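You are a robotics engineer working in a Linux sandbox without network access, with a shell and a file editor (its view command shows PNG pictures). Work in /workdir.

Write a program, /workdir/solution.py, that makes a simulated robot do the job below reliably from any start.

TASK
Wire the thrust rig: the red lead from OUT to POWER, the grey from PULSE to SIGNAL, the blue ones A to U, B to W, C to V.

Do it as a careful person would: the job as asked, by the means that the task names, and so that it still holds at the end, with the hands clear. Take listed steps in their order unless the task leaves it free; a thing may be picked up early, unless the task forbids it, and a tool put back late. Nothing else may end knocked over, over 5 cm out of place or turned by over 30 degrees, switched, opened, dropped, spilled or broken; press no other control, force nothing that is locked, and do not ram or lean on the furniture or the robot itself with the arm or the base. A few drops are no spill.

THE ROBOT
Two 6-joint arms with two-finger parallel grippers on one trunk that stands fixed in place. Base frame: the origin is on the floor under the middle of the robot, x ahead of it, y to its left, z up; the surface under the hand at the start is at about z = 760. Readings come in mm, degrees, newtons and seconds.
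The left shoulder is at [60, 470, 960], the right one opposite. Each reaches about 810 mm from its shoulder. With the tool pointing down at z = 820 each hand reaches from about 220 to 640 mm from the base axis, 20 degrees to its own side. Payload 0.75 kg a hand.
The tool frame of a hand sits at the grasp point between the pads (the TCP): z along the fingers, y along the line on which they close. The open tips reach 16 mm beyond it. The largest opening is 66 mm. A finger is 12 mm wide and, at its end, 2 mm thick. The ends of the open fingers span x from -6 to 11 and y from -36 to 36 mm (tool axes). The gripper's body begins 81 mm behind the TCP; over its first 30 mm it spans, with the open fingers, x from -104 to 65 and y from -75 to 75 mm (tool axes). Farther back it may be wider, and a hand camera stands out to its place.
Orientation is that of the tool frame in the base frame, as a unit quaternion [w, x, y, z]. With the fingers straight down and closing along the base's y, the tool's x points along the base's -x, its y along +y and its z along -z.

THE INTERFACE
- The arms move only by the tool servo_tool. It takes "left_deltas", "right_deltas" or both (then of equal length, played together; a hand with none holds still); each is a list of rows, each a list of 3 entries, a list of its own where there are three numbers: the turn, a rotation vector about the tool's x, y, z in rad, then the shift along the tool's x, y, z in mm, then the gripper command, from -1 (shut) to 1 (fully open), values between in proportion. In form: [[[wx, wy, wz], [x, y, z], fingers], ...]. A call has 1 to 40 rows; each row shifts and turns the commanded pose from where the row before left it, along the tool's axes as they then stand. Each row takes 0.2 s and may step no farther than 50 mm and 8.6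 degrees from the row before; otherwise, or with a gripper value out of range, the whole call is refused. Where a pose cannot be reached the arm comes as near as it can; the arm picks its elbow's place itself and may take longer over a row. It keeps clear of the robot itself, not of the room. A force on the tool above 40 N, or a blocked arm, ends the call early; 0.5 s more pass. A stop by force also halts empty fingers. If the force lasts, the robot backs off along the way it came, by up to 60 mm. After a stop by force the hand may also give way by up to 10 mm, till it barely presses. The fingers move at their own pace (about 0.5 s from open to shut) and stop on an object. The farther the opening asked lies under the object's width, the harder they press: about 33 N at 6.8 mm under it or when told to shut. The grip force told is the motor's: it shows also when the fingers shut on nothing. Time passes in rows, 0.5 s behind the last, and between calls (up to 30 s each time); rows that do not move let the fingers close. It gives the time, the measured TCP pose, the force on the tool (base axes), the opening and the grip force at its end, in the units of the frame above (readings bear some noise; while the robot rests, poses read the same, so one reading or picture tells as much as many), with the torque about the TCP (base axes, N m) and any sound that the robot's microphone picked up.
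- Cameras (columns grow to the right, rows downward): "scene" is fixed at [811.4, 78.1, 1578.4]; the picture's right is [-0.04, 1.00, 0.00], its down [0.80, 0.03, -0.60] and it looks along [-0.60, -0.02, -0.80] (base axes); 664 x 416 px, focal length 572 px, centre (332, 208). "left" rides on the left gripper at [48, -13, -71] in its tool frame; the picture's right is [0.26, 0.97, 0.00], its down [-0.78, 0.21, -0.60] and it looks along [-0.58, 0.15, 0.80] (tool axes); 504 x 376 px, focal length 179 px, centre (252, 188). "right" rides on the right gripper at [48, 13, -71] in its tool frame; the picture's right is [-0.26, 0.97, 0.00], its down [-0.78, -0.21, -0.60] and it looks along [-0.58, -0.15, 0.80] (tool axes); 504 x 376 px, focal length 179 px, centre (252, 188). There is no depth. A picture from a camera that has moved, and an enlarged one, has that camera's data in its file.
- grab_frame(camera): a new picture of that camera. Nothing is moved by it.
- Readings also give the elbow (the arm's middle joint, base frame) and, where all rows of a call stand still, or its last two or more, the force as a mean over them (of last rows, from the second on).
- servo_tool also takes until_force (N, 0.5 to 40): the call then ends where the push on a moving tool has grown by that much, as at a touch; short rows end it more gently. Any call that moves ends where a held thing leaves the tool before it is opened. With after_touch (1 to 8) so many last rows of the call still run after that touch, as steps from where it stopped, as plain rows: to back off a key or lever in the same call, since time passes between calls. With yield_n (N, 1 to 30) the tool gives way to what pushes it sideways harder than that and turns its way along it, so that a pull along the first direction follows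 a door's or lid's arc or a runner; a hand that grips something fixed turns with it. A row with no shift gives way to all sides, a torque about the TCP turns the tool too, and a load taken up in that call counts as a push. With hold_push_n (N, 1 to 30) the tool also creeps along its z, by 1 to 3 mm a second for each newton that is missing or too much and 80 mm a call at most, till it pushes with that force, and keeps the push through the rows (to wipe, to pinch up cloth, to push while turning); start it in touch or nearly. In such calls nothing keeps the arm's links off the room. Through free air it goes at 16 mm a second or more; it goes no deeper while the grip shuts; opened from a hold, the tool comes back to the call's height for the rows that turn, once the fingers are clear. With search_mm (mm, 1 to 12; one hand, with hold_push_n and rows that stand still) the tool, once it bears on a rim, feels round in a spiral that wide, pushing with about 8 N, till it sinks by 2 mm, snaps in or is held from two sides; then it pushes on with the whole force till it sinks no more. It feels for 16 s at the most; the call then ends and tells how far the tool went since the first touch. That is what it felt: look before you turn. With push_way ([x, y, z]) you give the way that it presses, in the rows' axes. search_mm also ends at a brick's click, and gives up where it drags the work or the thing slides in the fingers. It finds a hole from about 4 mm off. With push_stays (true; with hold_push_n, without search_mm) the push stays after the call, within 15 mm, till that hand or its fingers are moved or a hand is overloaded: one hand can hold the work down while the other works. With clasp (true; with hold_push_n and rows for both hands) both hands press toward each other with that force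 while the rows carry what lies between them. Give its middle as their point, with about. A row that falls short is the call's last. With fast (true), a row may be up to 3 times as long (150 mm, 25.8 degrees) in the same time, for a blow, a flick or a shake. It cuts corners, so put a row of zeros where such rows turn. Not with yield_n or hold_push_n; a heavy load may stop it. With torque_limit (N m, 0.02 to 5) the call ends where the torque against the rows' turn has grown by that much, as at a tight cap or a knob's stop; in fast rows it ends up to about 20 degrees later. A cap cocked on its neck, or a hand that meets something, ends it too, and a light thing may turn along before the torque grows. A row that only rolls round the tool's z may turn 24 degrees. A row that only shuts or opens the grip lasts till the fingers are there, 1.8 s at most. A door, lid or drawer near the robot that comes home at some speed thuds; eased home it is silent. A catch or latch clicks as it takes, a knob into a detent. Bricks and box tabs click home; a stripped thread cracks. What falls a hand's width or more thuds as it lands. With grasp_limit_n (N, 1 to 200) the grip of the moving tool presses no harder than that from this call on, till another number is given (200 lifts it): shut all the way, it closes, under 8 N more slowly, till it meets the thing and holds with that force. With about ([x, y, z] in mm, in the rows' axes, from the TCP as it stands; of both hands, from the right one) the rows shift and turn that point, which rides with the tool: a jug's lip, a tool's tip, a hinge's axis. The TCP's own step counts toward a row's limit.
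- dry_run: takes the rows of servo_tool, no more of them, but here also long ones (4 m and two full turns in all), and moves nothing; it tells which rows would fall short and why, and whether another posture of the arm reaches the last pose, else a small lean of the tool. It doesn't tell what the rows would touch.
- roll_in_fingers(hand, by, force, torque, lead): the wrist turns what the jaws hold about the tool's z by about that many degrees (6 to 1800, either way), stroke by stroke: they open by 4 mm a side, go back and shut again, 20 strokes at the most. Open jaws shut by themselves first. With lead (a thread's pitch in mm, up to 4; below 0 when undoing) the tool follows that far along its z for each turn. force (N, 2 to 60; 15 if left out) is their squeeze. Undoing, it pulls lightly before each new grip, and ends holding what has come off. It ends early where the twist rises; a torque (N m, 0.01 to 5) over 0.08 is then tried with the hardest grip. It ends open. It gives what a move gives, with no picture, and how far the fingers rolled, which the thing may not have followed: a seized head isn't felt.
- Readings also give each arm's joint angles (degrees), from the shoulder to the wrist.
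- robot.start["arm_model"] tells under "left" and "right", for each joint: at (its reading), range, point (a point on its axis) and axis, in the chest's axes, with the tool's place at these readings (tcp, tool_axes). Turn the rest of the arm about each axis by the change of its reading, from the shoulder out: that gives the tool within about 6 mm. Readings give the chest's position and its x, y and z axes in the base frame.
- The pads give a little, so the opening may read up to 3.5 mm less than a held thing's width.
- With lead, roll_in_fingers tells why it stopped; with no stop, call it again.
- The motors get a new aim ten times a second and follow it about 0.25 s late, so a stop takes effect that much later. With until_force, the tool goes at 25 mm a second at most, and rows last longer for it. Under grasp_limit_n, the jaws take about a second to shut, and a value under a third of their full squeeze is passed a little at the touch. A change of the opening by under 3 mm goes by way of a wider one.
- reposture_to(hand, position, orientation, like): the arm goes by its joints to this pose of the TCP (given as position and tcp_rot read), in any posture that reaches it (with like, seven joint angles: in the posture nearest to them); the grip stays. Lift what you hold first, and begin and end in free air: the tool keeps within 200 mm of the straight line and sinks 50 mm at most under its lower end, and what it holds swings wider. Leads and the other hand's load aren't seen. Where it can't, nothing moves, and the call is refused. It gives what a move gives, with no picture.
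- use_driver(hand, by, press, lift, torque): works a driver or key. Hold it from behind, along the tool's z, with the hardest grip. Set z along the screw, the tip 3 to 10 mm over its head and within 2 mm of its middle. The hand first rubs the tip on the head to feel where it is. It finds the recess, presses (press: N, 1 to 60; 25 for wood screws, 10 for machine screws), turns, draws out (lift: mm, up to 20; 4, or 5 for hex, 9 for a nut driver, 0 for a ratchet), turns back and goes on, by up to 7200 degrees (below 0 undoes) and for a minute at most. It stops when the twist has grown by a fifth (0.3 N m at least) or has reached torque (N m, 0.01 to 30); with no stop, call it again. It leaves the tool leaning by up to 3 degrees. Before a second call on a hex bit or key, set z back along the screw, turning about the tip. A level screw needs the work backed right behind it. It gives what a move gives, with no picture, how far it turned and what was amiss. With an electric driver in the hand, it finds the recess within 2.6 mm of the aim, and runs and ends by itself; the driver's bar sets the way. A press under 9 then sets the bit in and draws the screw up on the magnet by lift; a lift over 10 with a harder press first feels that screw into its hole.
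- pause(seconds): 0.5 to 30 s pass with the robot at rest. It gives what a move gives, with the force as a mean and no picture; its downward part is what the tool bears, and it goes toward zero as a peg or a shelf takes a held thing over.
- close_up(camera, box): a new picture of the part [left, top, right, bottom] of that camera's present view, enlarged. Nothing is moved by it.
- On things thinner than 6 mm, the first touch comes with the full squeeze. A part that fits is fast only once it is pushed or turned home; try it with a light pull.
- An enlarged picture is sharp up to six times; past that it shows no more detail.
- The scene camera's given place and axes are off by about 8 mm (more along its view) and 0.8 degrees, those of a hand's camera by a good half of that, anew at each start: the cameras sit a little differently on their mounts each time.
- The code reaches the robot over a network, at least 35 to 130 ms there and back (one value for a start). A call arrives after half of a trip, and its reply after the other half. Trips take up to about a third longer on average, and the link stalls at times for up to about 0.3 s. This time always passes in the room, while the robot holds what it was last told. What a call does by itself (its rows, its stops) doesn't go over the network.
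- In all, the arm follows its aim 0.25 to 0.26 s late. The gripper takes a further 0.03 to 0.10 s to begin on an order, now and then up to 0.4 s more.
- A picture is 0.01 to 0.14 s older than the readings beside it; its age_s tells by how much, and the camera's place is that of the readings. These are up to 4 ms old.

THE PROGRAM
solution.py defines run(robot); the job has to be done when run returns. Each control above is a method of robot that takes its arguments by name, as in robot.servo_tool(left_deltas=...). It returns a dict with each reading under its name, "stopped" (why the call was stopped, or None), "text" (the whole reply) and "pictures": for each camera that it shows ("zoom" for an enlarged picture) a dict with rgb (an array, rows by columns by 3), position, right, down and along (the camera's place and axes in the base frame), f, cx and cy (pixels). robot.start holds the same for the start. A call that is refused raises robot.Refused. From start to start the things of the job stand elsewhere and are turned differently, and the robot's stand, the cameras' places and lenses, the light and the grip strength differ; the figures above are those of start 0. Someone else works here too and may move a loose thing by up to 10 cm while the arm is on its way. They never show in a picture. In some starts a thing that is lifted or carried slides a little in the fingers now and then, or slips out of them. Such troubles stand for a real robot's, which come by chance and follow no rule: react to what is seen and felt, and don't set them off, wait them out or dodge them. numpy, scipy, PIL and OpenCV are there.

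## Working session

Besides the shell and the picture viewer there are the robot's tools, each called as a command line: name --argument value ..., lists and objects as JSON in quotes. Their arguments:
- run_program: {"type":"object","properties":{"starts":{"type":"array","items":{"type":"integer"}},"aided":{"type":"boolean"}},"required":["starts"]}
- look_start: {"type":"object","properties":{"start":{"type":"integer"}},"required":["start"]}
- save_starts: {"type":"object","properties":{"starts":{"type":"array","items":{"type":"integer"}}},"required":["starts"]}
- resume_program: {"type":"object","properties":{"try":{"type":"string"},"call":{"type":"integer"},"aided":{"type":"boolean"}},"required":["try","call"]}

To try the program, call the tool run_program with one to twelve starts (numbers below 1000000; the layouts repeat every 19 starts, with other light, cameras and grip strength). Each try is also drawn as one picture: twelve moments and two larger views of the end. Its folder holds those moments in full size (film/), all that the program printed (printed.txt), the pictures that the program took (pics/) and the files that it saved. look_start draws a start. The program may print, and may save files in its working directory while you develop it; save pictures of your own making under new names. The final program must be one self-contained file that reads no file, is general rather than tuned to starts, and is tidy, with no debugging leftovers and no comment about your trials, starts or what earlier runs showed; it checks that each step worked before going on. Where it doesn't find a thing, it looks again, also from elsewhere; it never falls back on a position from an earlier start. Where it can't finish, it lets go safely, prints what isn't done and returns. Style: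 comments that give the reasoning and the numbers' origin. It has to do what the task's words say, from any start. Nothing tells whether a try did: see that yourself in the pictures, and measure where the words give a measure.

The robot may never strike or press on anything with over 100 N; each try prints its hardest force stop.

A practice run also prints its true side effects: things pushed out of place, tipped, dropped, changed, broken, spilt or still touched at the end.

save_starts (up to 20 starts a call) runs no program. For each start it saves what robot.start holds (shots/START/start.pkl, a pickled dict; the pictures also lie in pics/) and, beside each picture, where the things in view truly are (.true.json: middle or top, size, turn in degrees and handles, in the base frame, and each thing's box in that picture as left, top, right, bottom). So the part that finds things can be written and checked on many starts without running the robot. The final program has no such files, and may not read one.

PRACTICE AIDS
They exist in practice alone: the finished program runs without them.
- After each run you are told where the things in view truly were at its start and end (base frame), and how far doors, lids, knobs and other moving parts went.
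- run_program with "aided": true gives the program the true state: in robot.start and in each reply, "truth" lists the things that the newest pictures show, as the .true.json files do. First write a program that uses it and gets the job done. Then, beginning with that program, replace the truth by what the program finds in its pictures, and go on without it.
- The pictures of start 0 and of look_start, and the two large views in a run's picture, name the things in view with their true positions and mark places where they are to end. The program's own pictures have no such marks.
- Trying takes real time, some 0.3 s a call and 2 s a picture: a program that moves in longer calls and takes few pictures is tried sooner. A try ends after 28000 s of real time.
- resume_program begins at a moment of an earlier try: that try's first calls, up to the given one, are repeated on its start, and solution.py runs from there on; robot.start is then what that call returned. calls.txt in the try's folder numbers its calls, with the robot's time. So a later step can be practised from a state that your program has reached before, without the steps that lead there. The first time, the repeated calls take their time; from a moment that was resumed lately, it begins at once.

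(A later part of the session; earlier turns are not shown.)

```bash
cd /workdir && cat src/05_dbg.py src/10_head.py src/20_arm.py
```

```text
import pickle, time, os
import numpy as np
np.set_printoptions(precision=2, suppress=True, linewidth=200)
LOG = []
RADII = []
KEEP = {}
STATE = {"calls": 0, "clock": 0}
def log(level, *a):
    LOG.append((level, "[%d %.0fs] " % (STATE["calls"], STATE["clock"]) + " ".join("%.2f" % x if isinstance(x, float) else str(x) for x in a)))
def log_reply(r, short):
    STATE["clock"] = r["clock"]
    extra = {k: v for k, v in r.items() if not k.startswith(("left_", "right_", "chest")) and k not in ("clock", "text", "pictures", "truth", "stopped", "stops so far") and "allow" not in k}
    if short or extra: log(1, "REPLY", r["stopped"], extra)
class Spy:
    def __init__(s, robot): s.r = robot; s.start = robot.start; s.Refused = robot.Refused
    def __getattr__(s, n):
        f = getattr(s.r, n)
        def g(**k):
            o = f(**k); STATE["calls"] += 1
            if o.get("truth") and o.get("pictures"): STATE["truth"] = o["truth"]
            return o
        return g
def plain(o):
    if type(o).__name__ == "View":
        return dict(VIEW=1, side=o.arm.side, jpg=cv2.imencode(".jpg", o.rgb, [cv2.IMWRITE_JPEG_QUALITY, 97, cv2.IMWRITE_JPEG_SAMPLING_FACTOR, cv2.IMWRITE_JPEG_SAMPLING_FACTOR_444])[1], **{k: v for k, v in o.__dict__.items() if k in ("nominal_f", "centre", "width", "q", "tcp", "tool", "place", "axes", "f")})
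    if type(o).__name__ == "Plug": return dict(PLUG=1, **{k: plain(v) for k, v in o.__dict__.items() if k != 'mate'})
    if isinstance(o, dict): return {k: plain(v) for k, v in o.items()}
    if isinstance(o, (list, tuple)): return [plain(v) for v in o]
    if isinstance(o, np.ndarray): return o.copy()
    return o
def keep(tag, **k):
    KEEP.setdefault(tag, []).append(plain(dict(k, call=STATE["calls"], truth=STATE.get("truth"))))
def flush():
    open("log.txt", "w").write("\n".join("%d %s" % l for l in LOG))
    pickle.dump(KEEP, open("keep.pkl", "wb"))
"""Wire the thrust rig with two soft, poorly calibrated arms.

Units are mm, N and radians unless a name or comment says degrees.
"""
import functools
import itertools

import cv2
import numpy as np
from scipy import ndimage, sparse
from scipy.sparse import csgraph
from scipy.spatial import cKDTree
from scipy.spatial.transform import Rotation

DEG = np.pi / 180
UP = np.array([0.0, 0.0, 1.0])
TABLE_Z = 760.0

# The rig, measured in rectified pictures: four boxes screwed down in one row, their fronts in one
# plane. Each socket: its colour and its place along the row, leftwards from A.
SOCKETS = {
    "OUT": ("red", 245.0), "PULSE": ("grey", 155.0), "POWER": ("red", 84.0), "SIGNAL": ("grey", 42.0),
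    "A": ("blue", 0.0), "B": ("blue", -42.0), "C": ("blue", -84.0),
    "U": ("blue", -151.0), "V": ("blue", -195.0), "W": ("blue", -239.0),
}
SOCKET_HEIGHT = 35.0
RING_RADIUS = 8.2
HOLE_RADIUS = 3.3


class Trouble(Exception):
    """A step did not work; the message says what was seen."""


def unit(v):
    v = np.asarray(v, float)
    return v / np.maximum(np.linalg.norm(v, axis=-1, keepdims=True), 1e-12)


def turn(vector):
    """The matrix of a rotation vector."""
    return cv2.Rodrigues(np.asarray(vector, float))[0]


def turn_vector(matrix):
    return cv2.Rodrigues(matrix)[0].ravel()


def cross(a, b):
    """np.cross without its overhead, which would dominate the kinematics."""
    return a[..., [1, 2, 0]] * b[..., [2, 0, 1]] - a[..., [2, 0, 1]] * b[..., [1, 2, 0]]


def wrap(angle):
    return (angle + np.pi) % (2 * np.pi) - np.pi


def hand_axes(yaw, pitch, roll=0.0):
    """Tool axes of a hand whose camera looks towards yaw, its fingers pitched that way from straight down."""
    return turn(UP * yaw) @ turn([roll, 0, 0]) @ turn([0, -pitch, 0]) @ np.diag([-1.0, 1.0, -1.0])
# ---------------------------------------------------------------------------------------------------
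# Arms
# ---------------------------------------------------------------------------------------------------

JOINTS = [0, 1, 3, 4, 5, 6]  # the third of the seven readings is a dummy
LEVER = np.array([480.0, 500.0, 480.0, 170.0, 200.0, 60.0])  # mm that a held pin moves per radian
FINGER_CORNER = np.array([9.4, 0.0, 16.0])  # of a shut finger's tip, on the camera's side (tool frame)

# What is unknown of an arm, as standard deviations: six joint offsets, six sags (per N m of weight),
# six backlashes (taken up by the weight), the camera's shift and turn on its mount, its focal length.
ARM_SPREAD = np.r_[np.array([0.6, 0.6, 0.6, 2.5, 2.5, 2.5]) * DEG,
                   np.array([1e-3, 0.05, 0.05, 0.3, 0.3, 0.3]) * DEG,
                   np.array([1e-3, 1e-3, 1e-3, 0.1, 0.1, 0.15]) * DEG,
                   [5.0] * 3, [0.4 * DEG] * 3, 0.001]
STIFFNESS = np.array([150e3, 270e3, 380e3, 63e3, 165e3, 60e3])  # N mm per radian, from force against deflection


class Friction:
    """How far each joint's aim has to lead it before it moves, learnt from every move by a Kalman filter.
    The state: by what shift and turn the robot's aim differs from the one reckoned here (it takes only
    steps and never tells their sum), then each joint's extra lead going backwards and going forwards."""

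    def __init__(self, arm):
        self.arm = arm
        self.state = np.zeros(18)
        self.doubt = np.eye(18) * (0.2 * DEG) ** 2
        self.lose_aim()

    def lose_aim(self):
        self.state[:6] = self.doubt[:6] = self.doubt[:, :6] = 0
        self.doubt[:6, :6] = np.diag([6.0] * 3 + [0.8 * DEG] * 3) ** 2

    def model(self, q, way):
        """The usual lead of joints going this way (-1, 0 or 1 each), and what the state adds to it."""
        forwards = (1 + way) / 2
        lifting = 0.3 + 0.17 * self.arm.error_terms(q)[1, 1]  # the shoulder's friction grows with its load
        usual = forwards * [0.15, 0.65, 0.4, 0.15, 0.25, 0.2] - (1 - forwards) * [0.15, lifting, 0.45, 0.15, 0.25, 0.2]
        shifted = np.linalg.inv(self.arm.jacobian(q, np.array([350.0, self.arm.sign * 150, 850])))
        return usual * DEG, np.hstack([shifted, np.diag(1 - forwards), np.diag(forwards)])

    def lead(self, q, way):
        usual, design = self.model(q, way)
        return usual + design @ self.state

    def learn(self, way, distance, noise):
        """After a move of so many mm through free air. A joint that stood still tells little."""
        usual, design = self.model(self.arm.q, way)
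        self.doubt[6:, 6:] += np.kron([[1, 0.3], [0.3, 1]], np.eye(6)) * (0.13 * DEG) ** 2 * (distance + 15) / 200
        spread = design @ self.doubt @ design.T + np.diag(np.where(way, noise, 0.25 * DEG) ** 2)
        gain = self.doubt @ design.T @ np.linalg.inv(spread)
        self.state += gain @ (self.arm.aim - self.arm.q - usual - design @ self.state)
        self.doubt -= gain @ design @ self.doubt


class Arm:
    """One arm: its kinematics as read, its calibration and the pose that it was last told to take."""

    def __init__(self, start, side):
        self.side = side
        self.sign = 1 if side == "left" else -1
        model = start["arm_model"][side]
        chest = np.array(start["chest position"], float)
        self.zero = np.radians(model["at"])[JOINTS]
        self.limits = np.radians(model["range"])[JOINTS]
        self.points = np.array(model["point"])[JOINTS] + chest
        self.axes = unit(np.array(model["axis"])[JOINTS])
        self.tcp = np.array(model["tcp"]) + chest
        self.tool = Rotation.from_matrix(np.array(model["tool_axes"]).T).as_matrix()
        place, axes = picture_pose(start["pictures"][side])
        self.eye_place = self.tool.T @ (place - self.tcp)
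        self.eye_axes = self.tool.T @ axes
        self.errors = np.zeros(len(ARM_SPREAD))
        self.friction = Friction(self)
        self.q = self.zero.copy()
        self.aim = self.zero.copy()
        self.read(start)
        self.opening = self.width

    def chain(self, q):
        """TCP, tool axes, and a point and the direction of each joint's axis."""
        axes, shift = np.eye(3), np.zeros(3)
        points, directions = np.empty((6, 3)), np.empty((6, 3))
        for j in range(6):
            points[j], directions[j] = axes @ self.points[j] + shift, axes @ self.axes[j]
            axes = axes @ turn(self.axes[j] * (q[j] - self.zero[j]))
            shift = points[j] - axes @ self.points[j]
        return axes @ self.tcp + shift, axes @ self.tool, points, directions

    def jacobian(self, q, point=None):
        tcp, _, points, directions = self.chain(q)
        return np.vstack([cross(directions, (tcp if point is None else point) - points).T, directions.T])

    def error_terms(self, q):
        """What offset, sag and backlash are multiplied by. The masses are rough; the fit scales them."""
        tcp, axes, points, directions = self.chain(q)
        masses = ((1, 0.8, (points[1] + points[2]) / 2), (2, 0.7, (points[2] + points[4]) / 2),
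                  (5, 1.0, tcp + axes @ [-10, 0, -120]))
        weight = sum(-0.0098 * mass * cross(directions, centre - points)[:, 2] * (np.arange(6) <= link)
                     for link, mass, centre in masses)
        return np.array([np.ones(6), weight, np.tanh(weight / [1, 1, 1, 0.1, 0.1, 0.02])])

    def true_joints(self, q):
        return q + (self.errors[:18].reshape(3, 6) * self.error_terms(q)).sum(0)

    def pose(self, q=None):
        """Where the tool truly is at these readings."""
        return self.chain(self.true_joints(self.q if q is None else q))[:2]

    def eye(self):
        """The camera's true pose in the tool frame."""
        return self.eye_place + self.errors[18:21], turn(self.errors[21:24]) @ self.eye_axes

    def unbent(self, place, axes, seed):
        """Joint angles of the ideal arm for a pose, in the seed's posture, and how far off they leave it."""
        q = seed.copy()
        for _ in range(40):
            tcp, now, points, directions = self.chain(q)
            miss = np.r_[place - tcp, 200 * turn_vector(axes @ now.T)]
            if np.abs(miss).max() < 0.01:
                break
            jac = np.vstack([cross(directions, tcp - points).T, 200 * directions.T])
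            step = np.linalg.solve(jac.T @ jac + 4 * np.eye(6), jac.T @ miss)
            q += step * min(1.0, 0.5 / np.abs(step).max())
        return q, np.abs(miss).max()

    def solve(self, place, axes):
        """Readings at which the tool truly has this pose, or None. The elbow stays up and the wrist bent
        down, and both stay away from straight, where the robot's own solver would lose the path."""
        place = np.asarray(place, float)
        out = place - 200 * axes[:, 2] - self.points[1]
        bearing = np.arctan2(out[1], out[0])
        yaw = np.arctan2(-axes[0, 1], axes[1, 1])
        seed = np.array([-self.sign * bearing, 0.3, 1.7, 0.0, 1.1, self.sign * wrap(yaw - bearing)])
        true, miss = self.unbent(place, axes, seed)
        true[5] = wrap(true[5])
        q = 2 * true - self.true_joints(true)
        q += true - self.true_joints(q)
        inside = np.all(q > self.limits[:, 0] + 4 * DEG) and np.all(q < self.limits[:, 1] - 4 * DEG)
        return q if miss < 0.05 and inside and q[2] > 32 * DEG and q[4] > 14 * DEG and abs(q[3]) < 110 * DEG else None

    def read(self, reply):
        """Take a reply's readings. Angles come rounded to 0.1 degrees, which is 1 mm at the hand, so they
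        are refined with the TCP's place, which comes to 0.1 mm."""
        q = np.radians(reply[self.side + "_joint angles"])[JOINTS]
        jac = self.jacobian(q)[:3]
        miss = np.array(reply[self.side + "_position"]) - self.chain(q)[0]
        self.q = q + jac.T @ np.linalg.solve(jac @ jac.T + 100.0 ** 2 * np.eye(3), miss)
        self.width = reply[self.side + "_width"]
        self.force = np.array(reply.get(self.side + "_mean force", reply[self.side + "_force"]), float)

    def steps(self, q_from, q_to, step):
        """Aims from one to the other, at most step mm and 7 degrees apart."""
        change = q_to - q_from
        speeds = np.array([self.jacobian(q_from + part * change) @ change for part in (0, 0.5, 1)])
        rows = max(np.linalg.norm(speeds[:, :3], axis=1).max() / step,
                   np.linalg.norm(speeds[:, 3:], axis=1).max() / (7 * DEG))
        return list(np.linspace(q_from, q_to, int(rows) + 2)[1:])

    def row(self, q_from, q_to):
        place, axes = self.chain(q_from)[:2]
        next_place, next_axes = self.chain(q_to)[:2]
        return [turn_vector(axes.T @ next_axes).tolist(), (axes.T @ (next_place - place)).tolist(),
                float(np.clip(self.opening / 33.0 - 1, -1, 1))]


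def picture_pose(picture):
    axes = np.column_stack([picture["right"], picture["down"], picture["along"]])
    return np.array(picture["position"], float), Rotation.from_matrix(axes).as_matrix()


class View:
    """A hand camera's picture with the camera's calibrated pose."""

    def __init__(self, arm, picture):
        self.arm = arm
        self.rgb = np.ascontiguousarray(picture["rgb"], np.uint8)
        self.nominal_f = picture["f"]
        self.centre = np.array([picture["cx"], picture["cy"]]) - 0.5  # pixel centres at whole numbers
        self.width = arm.width
        place, axes = picture_pose(picture)
        tool = axes @ arm.eye_axes.T
        self.q = arm.unbent(place - tool @ arm.eye_place, tool, arm.q)[0]
        self.locate()

    def locate(self):
        self.tcp, self.tool = self.arm.pose(self.q)
        place, axes = self.arm.eye()
        self.place, self.axes = self.tcp + self.tool @ place, self.tool @ axes
        self.f = self.nominal_f * (1 + self.arm.errors[24])

    def fingertip(self, side):
        return self.tcp + self.tool @ (FINGER_CORNER + [0, side * self.width / 2, 0])

    def project(self, points):
        local = (np.asarray(points) - self.place) @ self.axes
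        return local[..., :2] / np.maximum(local[..., 2:], 1e-3) * self.f + self.centre

    def rays(self, pixels):
        flat = (np.asarray(pixels, float) - self.centre) / self.f
        return unit(np.concatenate([flat, np.ones_like(flat[..., :1])], -1) @ self.axes.T)

    def inside(self, pixels, margin=0):
        return np.all((pixels >= margin) & (pixels <= np.array(self.rgb.shape[1::-1]) - 1 - margin), -1)

    def sample(self, points):
        """The colours seen at a two-dimensional array of points."""
        pixels = np.clip(self.project(points), -9999, 9999).astype(np.float32)
        return cv2.remap(self.rgb.astype(np.float32), pixels, None, cv2.INTER_LINEAR, borderMode=cv2.BORDER_REPLICATE)


class Body:
    """Both arms: moves given as joint angles, and pictures."""

    def __init__(self, robot):
        self.robot = robot
        self.left, self.right = self.arms = Arm(robot.start, "left"), Arm(robot.start, "right")
        self.lens = {arm: robot.start["pictures"][arm.side] for arm in self.arms}
        self.heard = ""

    def other(self, arm):
        return self.right if arm is self.left else self.left

    def play(self, paths):
        """Run equally long lists of joint aims, a row each. Raises Trouble if a call ends early."""
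        length = len(next(iter(paths.values())))
        for first in range(0, length, 40):
            rows = {}
            for arm, path in paths.items():
                aims = [arm.aim] + list(path[first:first + 40])
                rows[arm.side + "_deltas"] = [arm.row(a, b) for a, b in zip(aims, aims[1:])]
                arm.aim = np.array(aims[-1])
            short = self.servo(rows)
            if short:
                # The aim is now unknown, but an arm that has come to rest is within its friction of it.
                self.servo({arm.side + "_deltas": [arm.row(arm.q, arm.q)] * 2 for arm in paths})
                for arm in paths:
                    arm.aim = arm.q.copy()
                    arm.friction.lose_aim()
                raise Trouble("a move ended early: " + short)

    def servo(self, rows):
        """One call; returns why it fell short, if it did."""
        reply = self.robot.servo_tool(**rows)
        for arm in self.arms:
            arm.read(reply)
        self.heard += str(reply.get("heard", ""))
        short = reply["stopped"] or next((key for key in reply if "out of reach" in key), None)
        log_reply(reply, short)  # DBG
        return short

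    def move(self, goals, step=35.0, rest=1, free=True):
        """Go straight in joint space through each arm's list of goals, at most step mm a row. Each joint is
        aimed past its goal so that friction leaves it on it. free: the hand touches nothing at the end."""
        paths, ways, starts = {}, {}, {arm: arm.q.copy() for arm in goals}
        for arm, stations in goals.items():
            path, last = [arm.aim], arm.q
            for goal in np.atleast_2d(stations):
                ways[arm] = np.sign(goal - last) * (np.abs(goal - last) * LEVER > 0.15)
                if len(path) == 1:  # take up the slack first, so that all joints set off together
                    path += arm.steps(arm.aim, last + arm.friction.lead(last, ways[arm]), 35.0)
                path += arm.steps(path[-1], goal + arm.friction.lead(goal, ways[arm]), step)
                last = goal
            paths[arm] = path[1:]
        length = max(map(len, paths.values())) + rest
        self.play({arm: path + path[-1:] * (length - len(path)) for arm, path in paths.items()})
        for arm in goals if free else ():
            distance = np.abs((arm.q - starts[arm]) * LEVER).max()
            arm.friction.learn(ways[arm], distance, (0.04 + 0.003 * min(step, distance)) * DEG)
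            log(2, "moved", round(distance), (arm.jacobian(arm.q) @ (arm.q - np.atleast_2d(goals[arm])[-1]))[:3], (arm.q - np.atleast_2d(goals[arm])[-1]) / DEG, ways[arm].astype(int))  # DBG

    def grip(self, arm, opening):
        """Work the fingers with the joints eased off, so that the hand neither creeps nor springs."""
        eased = arm.q + arm.friction.lead(arm.q, np.zeros(6))
        self.play({arm: arm.steps(arm.aim, eased, 35.0)})
        arm.opening = opening
        self.play({arm: [eased] * 3})

    def look(self, arm, points=None, margin=0.0):
        """A picture; given points, enlarged to show just them and margin mm around."""
        if points is None:
            return View(arm, self.robot.grab_frame(camera=arm.side)["pictures"][arm.side])
        lens = self.lens[arm]
        size = np.array(lens["rgb"].shape[1::-1], float)
        (tcp, tool), (place, axes) = arm.pose(), arm.eye()
        local = (np.atleast_2d(points) - tcp - tool @ place) @ tool @ axes
        depth = np.maximum(local[:, 2:], 10.0)
        pixels = local[:, :2] / depth * lens["f"] + [lens["cx"], lens["cy"]]
        pad = margin * lens["f"] * np.linalg.norm(local, axis=1, keepdims=True) / depth ** 2
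        low, high = np.clip((pixels - pad).min(0), 0, size), np.clip((pixels + pad).max(0), 0, size)
        half = size / 2 * np.clip(((high - low) / size).max(), 1 / 6, 1)  # sharp up to six times
        middle = np.clip((low + high) / 2, half, size - half)
        box = np.round(np.r_[middle - half, middle + half]).astype(int).tolist()
        return View(arm, self.robot.close_up(camera=arm.side, box=box)["pictures"]["zoom"])

    def look_ahead(self, arm, wide):
        """The upper half of the view, which the fingers leave free, enlarged twice: all of its width, put
        together from two pictures, or just its middle."""
        height, width = (side // 2 for side in self.lens[arm]["rgb"].shape[:2])
        parts = [self.robot.close_up(camera=arm.side, box=[left, 0, left + width, height])["pictures"]["zoom"]
                 for left in ((0, width) if wide else (width // 2,))]
        return View(arm, dict(parts[0], rgb=np.hstack([part["rgb"] for part in parts])))
```

```bash
cd /workdir && cat src/30_rig.py src/40_plug.py src/50_room.py
```

```text
# ---------------------------------------------------------------------------------------------------
# The rig, and the calibration of the arms on its rings
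# ---------------------------------------------------------------------------------------------------

def ring_shade(rgb, colour):
    """A grey picture in which rings of this colour stand out bright from their box."""
    r, g, b = np.moveaxis(rgb.astype(np.float32), -1, 0)
    return {"red": r - (g + b) / 2, "blue": b - r, "grey": np.minimum(r, b)}[colour]


def ring_match(shade, pixels_per_mm):
    """How well a ring with its hole and a margin of box fits at each pixel (correlation)."""
    half = int(11 * pixels_per_mm)
    radius = np.hypot(*np.mgrid[-half:half + 1, -half:half + 1]) / pixels_per_mm
    ring = ndimage.gaussian_filter(((radius > HOLE_RADIUS) & (radius < RING_RADIUS)).astype(np.float32), 0.8)
    return np.pad(cv2.matchTemplate(shade, ring, cv2.TM_CCOEFF_NORMED), half)


def peaks(score, least, spacing, most):
    """Rows and columns of the highest local maxima."""
    found = np.argwhere((score > least) & (score == ndimage.maximum_filter(score, spacing)))
    return found[np.argsort(-score[tuple(found.T)])[:most]]


def spot_rings(view):
    """Find the row of sockets with no idea where it is: {name: pixel}. The picture is laid on an upright
    plane ahead, where rings come out round; a ring's name follows from the row's colours and spacing."""
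    z, y = np.meshgrid(np.arange(880.0, 700, -1), np.arange(480.0, -480, -1), indexing="ij")
    plane = np.stack([np.full_like(y, 470.0), y, z], -1)
    flat, shown = view.sample(plane), view.inside(view.project(plane), 4)
    spots = {}
    for colour in ("red", "grey", "blue"):
        shade = ring_shade(flat, colour)
        match = np.max([ring_match(shade, scale) for scale in (0.7, 0.85, 1.0, 1.2, 1.45)], 0)
        contrast = ndimage.gaussian_filter(shade, 4) - ndimage.minimum_filter(ndimage.gaussian_filter(shade, 2), 27)
        spots[colour] = peaks(match * shown * (contrast > 10), 0.5, 15, 30).astype(float)
    best = {}
    for a, b in itertools.permutations(spots["blue"], 2):
        if not (25 < b[1] - a[1] < 70 and abs(b[0] - a[0]) < 15):
            continue
        row = {"A": a, "B": b}
        for name in ("C", "SIGNAL", "POWER", "U", "V", "W", "PULSE", "OUT"):
            colour, along = SOCKETS[name]
            near = sorted(row, key=lambda known: abs(SOCKETS[known][1] - along))[:3]
            slope, guess = np.polyfit([SOCKETS[n][1] - along for n in near], [row[n] for n in near], 1)
            gaps = np.linalg.norm(spots[colour] - guess, axis=1)
            if len(gaps) and gaps.min() < 0.16 * np.linalg.norm(slope) * abs(SOCKETS[near[0]][1] - along):
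                row[name] = spots[colour][gaps.argmin()]
        if len(row) > len(best):
            best = row
    return {name: view.project(plane[int(r), int(c)]) for name, (r, c) in best.items()} if len(best) >= 6 else {}


def finger_corners(view):
    """{side: pixel} of the fingertips' corners, which stand out dark against the table."""
    value = cv2.GaussianBlur(view.rgb.max(2), (0, 0), 1.0)
    grid = np.stack(np.meshgrid(*map(np.arange, value.shape[::-1])), -1)
    corners = {}
    for side in (-1, 1):
        corner, within, beyond = view.project(
            view.fingertip(side) + np.array([[0, 0, 0], [-4, 4 * side, -8], [3, -2 * side, 0]]) @ view.tool.T)
        size = np.linalg.norm(beyond - corner)
        near = np.linalg.norm(grid - corner, axis=2) < 2 * size
        if not view.inside(within) or not near.any():
            continue
        level = (float(value[int(within[1]), int(within[0])]) + np.percentile(value[near], 70)) / 2
        finger = grid[ndimage.binary_opening(near & (value < level))]
        if 0.05 < len(finger) / near.sum() < 0.45:
            out = finger @ unit(beyond - corner)
            found = finger[out > out.max() - 0.8].mean(0)
            if np.linalg.norm(found - corner) < size:
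                corners[side] = found
    return corners


class Rig:
    """The rig's place, fitted together with the arms' errors to every ring that has been sighted."""

    # Socket A and the row's turn: anywhere ahead on the table, facing the robot.
    GUESS = np.array([470.0, 0.0, TABLE_Z + SOCKET_HEIGHT, 0.0])
    SPREAD = np.array([150.0, 150.0, 1.0, 0.5])

    def __init__(self, arms):
        self.arms = arms
        self.state = self.GUESS.copy()
        self.sightings = []

    @property
    def yaw(self):
        return self.state[3]

    @property
    def axes(self):
        """Columns: into the sockets, leftwards along the row, up."""
        return turn(UP * self.yaw)

    @property
    def table(self):
        return self.state[2] - SOCKET_HEIGHT

    def world(self, local):
        return np.asarray(local, float) @ self.axes.T + self.state[:3]

    def local(self, points):
        return (np.asarray(points) - self.state[:3]) @ self.axes

    def socket(self, name):
        return self.world([0, SOCKETS[name][1], 0])

    def measure_ring(self, view, name, reach):
        """The middle of a ring in the front's plane, sought within reach mm of where it should be."""
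        middle, face = self.socket(name), self.axes[:, 1:].T
        if not view.inside(view.project(middle), 5) or unit(middle - view.place) @ self.axes[:, 0] < 0.25:
            return None
        steps = np.arange(-reach - 11, reach + 11.1, 0.5)
        grid = middle + np.stack(np.meshgrid(steps, steps), -1) @ face
        match = ring_match(ring_shade(view.sample(grid), SOCKETS[name][0]), 2.0)
        if match.max() < 0.55:
            return None
        middle = grid[np.unravel_index(match.argmax(), match.shape)]
        angles = np.arange(60) * 6 * DEG
        spokes = np.column_stack([np.cos(angles), np.sin(angles)])
        radii = RING_RADIUS + np.linspace(-2.2, 2.2, 23)
        for _ in range(2):
            points = middle + (spokes @ face)[:, None] * radii[:, None]
            seen = view.sample(points)
            inner, outer = seen[:, :3].mean(1), seen[:, -3:].mean(1)
            ring, box = np.median(inner, 0), np.median(outer, 0)
            contrast = np.linalg.norm(ring - box) + 1e-6
            # Spokes that do not run from the ring's colour into the box's are covered by something.
            clear = ((np.linalg.norm(inner - ring, axis=1) < 0.3 * contrast)
                     & (np.linalg.norm(outer - box, axis=1) < 0.3 * contrast)
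                     & view.inside(view.project(points[:, -1])))
            share = np.clip(((seen - box) @ (ring - box) / contrast ** 2 - 0.25) * 2, 0, 1)
            edge = radii[0] + (share.sum(1) - 0.5) * (radii[1] - radii[0])
            design = np.column_stack([spokes, np.ones(len(spokes))])
            for limit in (0.8, 0.4, 0.3):
                if clear.sum() < 36 or contrast < 15:
                    return None
                circle = np.linalg.lstsq(design[clear], edge[clear], rcond=None)[0]
                clear &= np.abs(design @ circle - edge) < limit + 0.02 * reach
            middle = middle + circle[:2] @ face
        RADII.append(circle[2])  # DBG
        return middle if abs(circle[2] - RING_RADIUS) < 0.7 + 0.03 * reach else None

    def sight(self, view, reach=4.0, names=SOCKETS):
        """Add the rings that a view shows to the fit; returns how many there were."""
        found = {name: self.measure_ring(view, name, reach) for name in names}
        pixels = {name: view.project(middle) for name, middle in found.items() if middle is not None}
        if pixels:
            self.sightings.append((view, pixels, 0.15))
            self.fit()
        return len(pixels)

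    def fit(self, rounds=2):
        """Gauss-Newton on the rig's place and both arms' errors, each scaled by its spread."""
        count = len(ARM_SPREAD)
        spread = np.r_[self.SPREAD, ARM_SPREAD, ARM_SPREAD]
        for _ in range(rounds):
            now = np.r_[self.state - self.GUESS, self.arms[0].errors, self.arms[1].errors] / spread
            normal, pull, self.misses = np.eye(len(now)), -now, []
            for view, pixels, noise in self.sightings:
                rig_part, arm_part, miss = self.linearise(view, pixels)
                jac = np.zeros((len(miss), len(now)))
                first = 4 + count * self.arms.index(view.arm)
                jac[:, :4], jac[:, first:first + count] = rig_part, arm_part
                jac *= spread
                # Besides each ring's own noise, the whole view is off by what the model leaves out.
                wobble = arm_part[:, 18:24] * ([0.1] * 3 + [0.03 * DEG] * 3)
                weight = np.linalg.inv(noise ** 2 * np.eye(len(miss)) + wobble @ wobble.T)
                weight /= np.sqrt(1 + miss @ weight @ miss / (4 * len(miss)))
                normal += jac.T @ weight @ jac
                pull = pull + jac.T @ weight @ miss
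                self.misses.append(np.sqrt(np.mean(miss ** 2)) / view.f)
            step = np.linalg.solve(normal, pull) * spread
            self.state += step[:4]
            self.arms[0].errors += step[4:4 + count]
            self.arms[1].errors += step[4 + count:]
        self.cov = np.linalg.inv(normal) * np.outer(spread, spread)  # DBG
        for view, _, _ in self.sightings:
            view.locate()

    def linearise(self, view, pixels):
        """How a view's rings move with the rig's and the arm's unknowns, and their present misses."""
        view.locate()
        arm = view.arm
        rings = np.array([self.socket(name) if name in SOCKETS else view.fingertip(name) for name in pixels])
        local = (rings - view.place) @ view.axes
        lens = np.zeros((len(rings), 2, 3))
        lens[:, 0, 0] = lens[:, 1, 1] = 1
        lens[:, :, 2] = -local[:, :2] / local[:, 2:]
        lens = lens * (view.f / local[:, 2, None, None]) @ view.axes.T
        _, _, points, directions = arm.chain(arm.true_joints(view.q))
        joints = -lens @ cross(directions, rings[:, None] - points).transpose(0, 2, 1)
        swivel = -lens @ cross(view.tool.T, (rings - view.place)[:, None]).transpose(0, 2, 1)
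        shown = view.project(rings)
        arm_part = np.concatenate([joints * term for term in arm.error_terms(view.q)]
                                  + [-lens @ view.tool, swivel, (shown - view.centre)[..., None]], 2)
        rig_part = np.concatenate([lens, lens @ cross(UP, rings - self.state[:3])[..., None]], 2)
        rides_along = [name not in SOCKETS for name in pixels]
        rig_part[rides_along], arm_part[rides_along, :, :18] = 0, 0
        miss = (np.array(list(pixels.values())) - shown).ravel()
        return rig_part.reshape(len(miss), -1), arm_part.reshape(len(miss), -1), miss
# ---------------------------------------------------------------------------------------------------
# Plugs in pictures
# ---------------------------------------------------------------------------------------------------

# A plug, measured in enlarged pictures. Its frame sits in the middle of the shoulder that comes to lie
# against the box, x along the pin. Behind the square body a round boot leads into the cable.
BODY_LENGTH = 25.0
BODY_HALF = 6.5
BOOT_LENGTH = 9.0
PIN_LENGTH = {"red": 11.0, "grey": 15.0, "blue": 13.0}


def plug_solids(length=BODY_LENGTH, half=BODY_HALF, bevel=1.1, boot=BOOT_LENGTH, thick=4.5, thin=2.9):
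    """Corner points of the plug's two convex parts, the body and the boot."""
    signs = np.array(list(itertools.product((-1, 1), repeat=3)))
    body = [signs * (np.array([length / 2, half, half]) - bevel * (1 - face)) for face in np.eye(3)]
    around = np.arange(12) * 30 * DEG
    rims = [np.column_stack([np.full(12, x), radius * np.cos(around), radius * np.sin(around)])
            for x, radius in ((-length, thick), (-length - boot, thin))]
    return np.vstack(body) - [length / 2, 0, 0], np.vstack(rims)


SOLIDS = plug_solids()


def ramp(value, zero, one):
    return np.clip((value - zero) / (one - zero), 0, 1)


def likeness(rgb, colour):
    """From 0 to 1, how much each pixel looks like a lead of this colour. Ratios of the channels are used
    since exposure varies: blue to red is about 0.55 on the wood, 1.05 on grey and over 2 on blue."""
    r, g, b = np.moveaxis(np.log(np.asarray(rgb, np.float32) + 8), -1, 0)
    if colour == "red":
        return ramp(r - g, 0.45, 0.7) * ramp(g - b, 0.55, 0.35)
    if colour == "blue":
        return ramp(b - r, 0.3, 0.55) * ramp(b - g, 0.1, 0.25)
    return (ramp(b - r, -0.33, -0.17) * ramp(b - r, 0.42, 0.28) * ramp(np.abs(g - (r + b) / 2), 0.2, 0.1)
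            * ramp(g, np.log(55), np.log(85)))


class Plug:
    """A plug's pose. support is the share of its outline that the pictures bore out."""

    def __init__(self, colour, place, axes, support=0.0):
        self.colour, self.place, self.axes, self.support = colour, np.array(place, float), np.array(axes), support
        self.socket = self.mate = self.cable = None

    def at(self, along):
        return self.place + np.multiply.outer(along, self.axes[:, 0])

    @property
    def middle(self):
        return self.at(-BODY_LENGTH / 2)

    @property
    def tip(self):
        return self.at(PIN_LENGTH[self.colour])

    @property
    def tail(self):
        return self.at(-BODY_LENGTH - BOOT_LENGTH)

    @property
    def heading(self):
        return np.arctan2(self.axes[1, 0], self.axes[0, 0])

    def carried(self, shift, spin):
        return Plug(self.colour, shift + spin @ self.place, spin @ self.axes, self.support)

    def distance(self, points):
        """Roughly how far points are from the plug. Height counts little, as the views leave it unsure."""
        beyond = np.abs((points - self.place) @ self.axes + [16, 0, 0]) - [16, BODY_HALF, BODY_HALF]
        return np.linalg.norm(np.maximum(beyond, 0) * [1, 1, 0.3], axis=-1)

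    def outline(self, view):
        """Points every millimetre along the silhouette in a view, and its outward normals in the picture."""
        solids = [solid @ self.axes.T + self.place for solid in SOLIDS]
        hulls = []
        for solid in solids:
            corners = solid[cv2.convexHull(view.project(solid).astype(np.float32), returnPoints=False).ravel()]
            pixels = view.project(corners)
            sides = np.roll(pixels, -1, 0) - pixels
            hulls.append((corners, pixels, np.linalg.norm(sides, axis=1), unit(sides[:, ::-1] * [1, -1])))
        scale = view.f / max((self.middle - view.place) @ view.axes[:, 2], 10.0)
        points, normals = [], []
        for (corners, _, lengths, outwards), (_, other, _, other_outwards) in zip(hulls, hulls[::-1]):
            ends = np.cumsum(lengths)
            marks = np.arange(scale / 2, min(ends[-1], 200 * scale), scale)
            side = np.searchsorted(ends, marks)
            back = ((ends[side] - marks) / lengths[side])[:, None]
            along = back * corners[side] + (1 - back) * np.roll(corners, -1, 0)[side]
            free = ((view.project(along)[:, None] - other) * other_outwards).sum(2).max(1) > 0.7 * scale
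            points.append(along[free])
            normals.append(outwards[side][free])
        return np.vstack(points), np.vstack(normals), scale


def find_edges(view, colour, points, normals, scale, reach):
    """For each outline point, how many mm outwards the plug's colour ends, and how clearly (0 to 1)."""
    steps = np.arange(-reach - 1.2, reach + 1.21, 0.15)
    pixels = view.project(points)[:, None] + normals[:, None] * (steps * scale)[:, None]
    along = normals[:, None, ::-1] * [1, -1] * 0.35 * scale
    seen = np.mean([cv2.remap(view.rgb, (pixels + k * along).astype(np.float32), None, cv2.INTER_LINEAR,
                              borderMode=cv2.BORDER_REPLICATE) for k in (-1, 0, 1)], 0)
    seen = ndimage.gaussian_filter1d(seen, 1.5, axis=1)
    like = likeness(seen, colour)
    change = np.linalg.norm(np.sqrt(seen[:, 10:-6]) - np.sqrt(seen[:, 6:-10]), axis=2)
    inner, outer = np.maximum(like[:, :-16], like[:, 3:-13]), like[:, 16:]
    strength = change * inner * (1 - (0.6 if colour == "grey" else 0.9) * outer)
    steps = steps[8:-8]
    best = (strength * np.exp(-0.5 * (steps / reach) ** 2)).argmax(1)
    rows = np.arange(len(best))
    near = np.clip(best[:, None] + np.arange(-3, 4), 0, len(steps) - 1)
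    weights = strength[rows[:, None], near] ** 2 + 1e-9
    clear = ramp(strength[rows, best], 0.15, 0.6) * view.inside(pixels[:, len(steps) // 2], 3)
    return (steps[near] * weights).sum(1) / weights.sum(1), clear


def fit_plug(guess, views, spread, reaches=(4, 3, 2, 1.5, 1, 1), hidden=None):
    """Pull a plug's outline onto the edges in the views. spread tells how far the guess may be off: along
    the plug's axes at its middle (mm), then about them (degrees). hidden(view, points) marks covered points."""
    plug = Plug(guess.colour, guess.place, guess.axes)
    stiffness = 1 / (np.array(spread) * ([1] * 3 + [DEG] * 3)) ** 2
    for reach in reaches:
        moved = np.r_[guess.axes.T @ (plug.middle - guess.middle), turn_vector(guess.axes.T @ plug.axes)]
        normal, pull, borne = np.diag(stiffness), -stiffness * moved, []
        for view in views:
            points, normals, scale = plug.outline(view)
            shown = view.inside(view.project(points), 3)
            if hidden:
                shown &= ~hidden(view, points)
            if shown.sum() < 8:
                continue
            points, normals = points[shown], normals[shown]
            offsets, clear = find_edges(view, plug.colour, points, normals, scale, reach)
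            slopes = np.column_stack([((view.project(points + 0.1 * axis) - view.project(points)) * normals).sum(1)
                                      for axis in guess.axes.T]) / (0.1 * scale)
            jac = np.hstack([slopes, cross((points - plug.middle) @ guess.axes, slopes)])
            weights = clear / (1 + (offsets / (0.35 * reach)) ** 2) / 0.5 ** 2
            normal += (jac.T * weights) @ jac
            pull = pull + (jac.T * weights) @ offsets
            borne.extend(clear * (np.abs(offsets) < 0.6))
        step = np.linalg.solve(normal, pull)
        middle = plug.middle + guess.axes @ step[:3]
        plug.axes = turn(guess.axes @ step[3:]) @ plug.axes
        plug.place = middle + plug.axes[:, 0] * BODY_LENGTH / 2
        plug.support = float(np.sum(borne) / max(len(borne), 30))
    return plug


def lying_plug(colour, middle, heading):
    axes = turn(UP * heading)
    return Plug(colour, middle + axes[:, 0] * BODY_LENGTH / 2, axes)
# ---------------------------------------------------------------------------------------------------
# The hand's shape and what it must not touch
# ---------------------------------------------------------------------------------------------------

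# One hand measured in the other's pictures (tool frame). A finger is a wedge; each row is a section:
# z, its least and greatest x, its thickness. Behind the fingers: their rail, the camera, the housing.
FINGER = np.array([[-72, -20, 20, 28], [-50, -28, 29, 28], [-32, -22, 20, 25], [-12, -14, 16, 16], [16, -2.6, 9.4, 2]])
HAND_BLOCKS = np.array([[[-38, -75, -100], [30, 75, -73]], [[40, -26, -94], [66, 26, -68]],
                        [[-115, -24, -140], [-40, 24, -95]]])
PAD = np.array([3.0, 0.0, 16.0])  # the middle of the fingers' ends

# The boxes as lowest and highest corners in the rig's frame; then the controller's fins, the load cell,
# the motor, and the back of the table with whatever stands there.
BOXES = np.array([[[0, 205, -40], [68, 285, 30]], [[0, 123, -40], [68, 187, 30]],
                  [[0, -106, -40], [68, 107, 30]], [[0, -264, -40], [68, -125, 30]]], float)
FITTINGS = np.array([[[18, -100, 0], [68, 100, 40]], [[24, -250, 0], [68, -140, 58]],
                     [[20, -252, 0], [68, -205, 92]], [[72, -600, -40], [400, 700, 85]]], float)
PLATFORM = np.array([[[-400, -700, 600], [168, 700, 835]]], float)  # the robot's own, in the base frame
TABLE_FRONT = -195.0  # in the rig's frame


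def finger_section(z):
    """Least x, greatest x and thickness of a finger at these z."""
    return (np.interp(z, FINGER[:, 0], FINGER[:, k]) for k in (1, 2, 3))


def finger_points(opening, side):
    z = np.r_[np.arange(16, -20, -4), np.linspace(-20, -72, 8)]
    front, back, thick = finger_section(z)
    return np.array([np.column_stack([x, side * (opening / 2 + part * thick), z])
                     for x in np.linspace(front, back, 6) for part in (0, 0.5, 1)]).reshape(-1, 3)


@functools.lru_cache(None)
def hand_points(opening):
    """Points all over the hand, closer together than a plug is thick where they could meet one."""
    blocks = [np.stack(np.meshgrid(*(np.linspace(a, b, int((b - a) / 20) + 2) for a, b in zip(*block))), -1)
              for block in HAND_BLOCKS]
    return np.vstack([finger_points(opening, -1), finger_points(opening, 1)] + [b.reshape(-1, 3) for b in blocks])


def box_distance(points, boxes):
    """From each point to the nearest box; negative inside."""
    beyond = np.maximum(boxes[:, 0] - points[..., None, :], points[..., None, :] - boxes[:, 1])
    return (np.linalg.norm(np.maximum(beyond, 0), axis=-1) + np.minimum(beyond.max(-1), 0)).min(-1)


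def behind_fingers(view, margin, sides=(-1, 1)):
    """A mask of the pixels that the fingers cover, margin mm wider all round at their tips."""
    mask = np.zeros(view.rgb.shape[:2], np.uint8)
    for side in sides:
        pixels = view.project(finger_points(view.width, side) @ view.tool.T + view.tcp)
        hull = cv2.convexHull(np.clip(pixels, -9999, 9999).astype(np.int32))
        cv2.fillConvexPoly(mask, hull, 1)
        cv2.polylines(mask, [hull], True, 1, 1 + int(2 * margin * view.f / 100))
    return mask > 0


class Room:
    """The hard things round the work, the plugs that are in included."""

    def __init__(self, rig):
        self.rig = rig
        self.filled = set()

    def seated_boxes(self):
        plug = np.array([[-BODY_LENGTH - BOOT_LENGTH - 3, -7.5, -7.5], [0, 7.5, 7.5]])
        return np.array([plug + [0, SOCKETS[name][1], 0] for name in self.filled]).reshape(-1, 2, 3)

    def distance(self, points):
        boxes = np.vstack([BOXES, FITTINGS, self.seated_boxes()])
        return np.minimum(box_distance(self.rig.local(points), boxes), box_distance(points, PLATFORM))

    def clearance(self, tcp, tool, opening):
        """The hand's distance from them; behind the fingers, also from what may lie on the table."""
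        local = hand_points(round(opening))
        points = local @ tool.T + tcp
        return min(self.distance(points).min(), points[local[:, 2] < -60, 2].min() - self.rig.table - 18)
```

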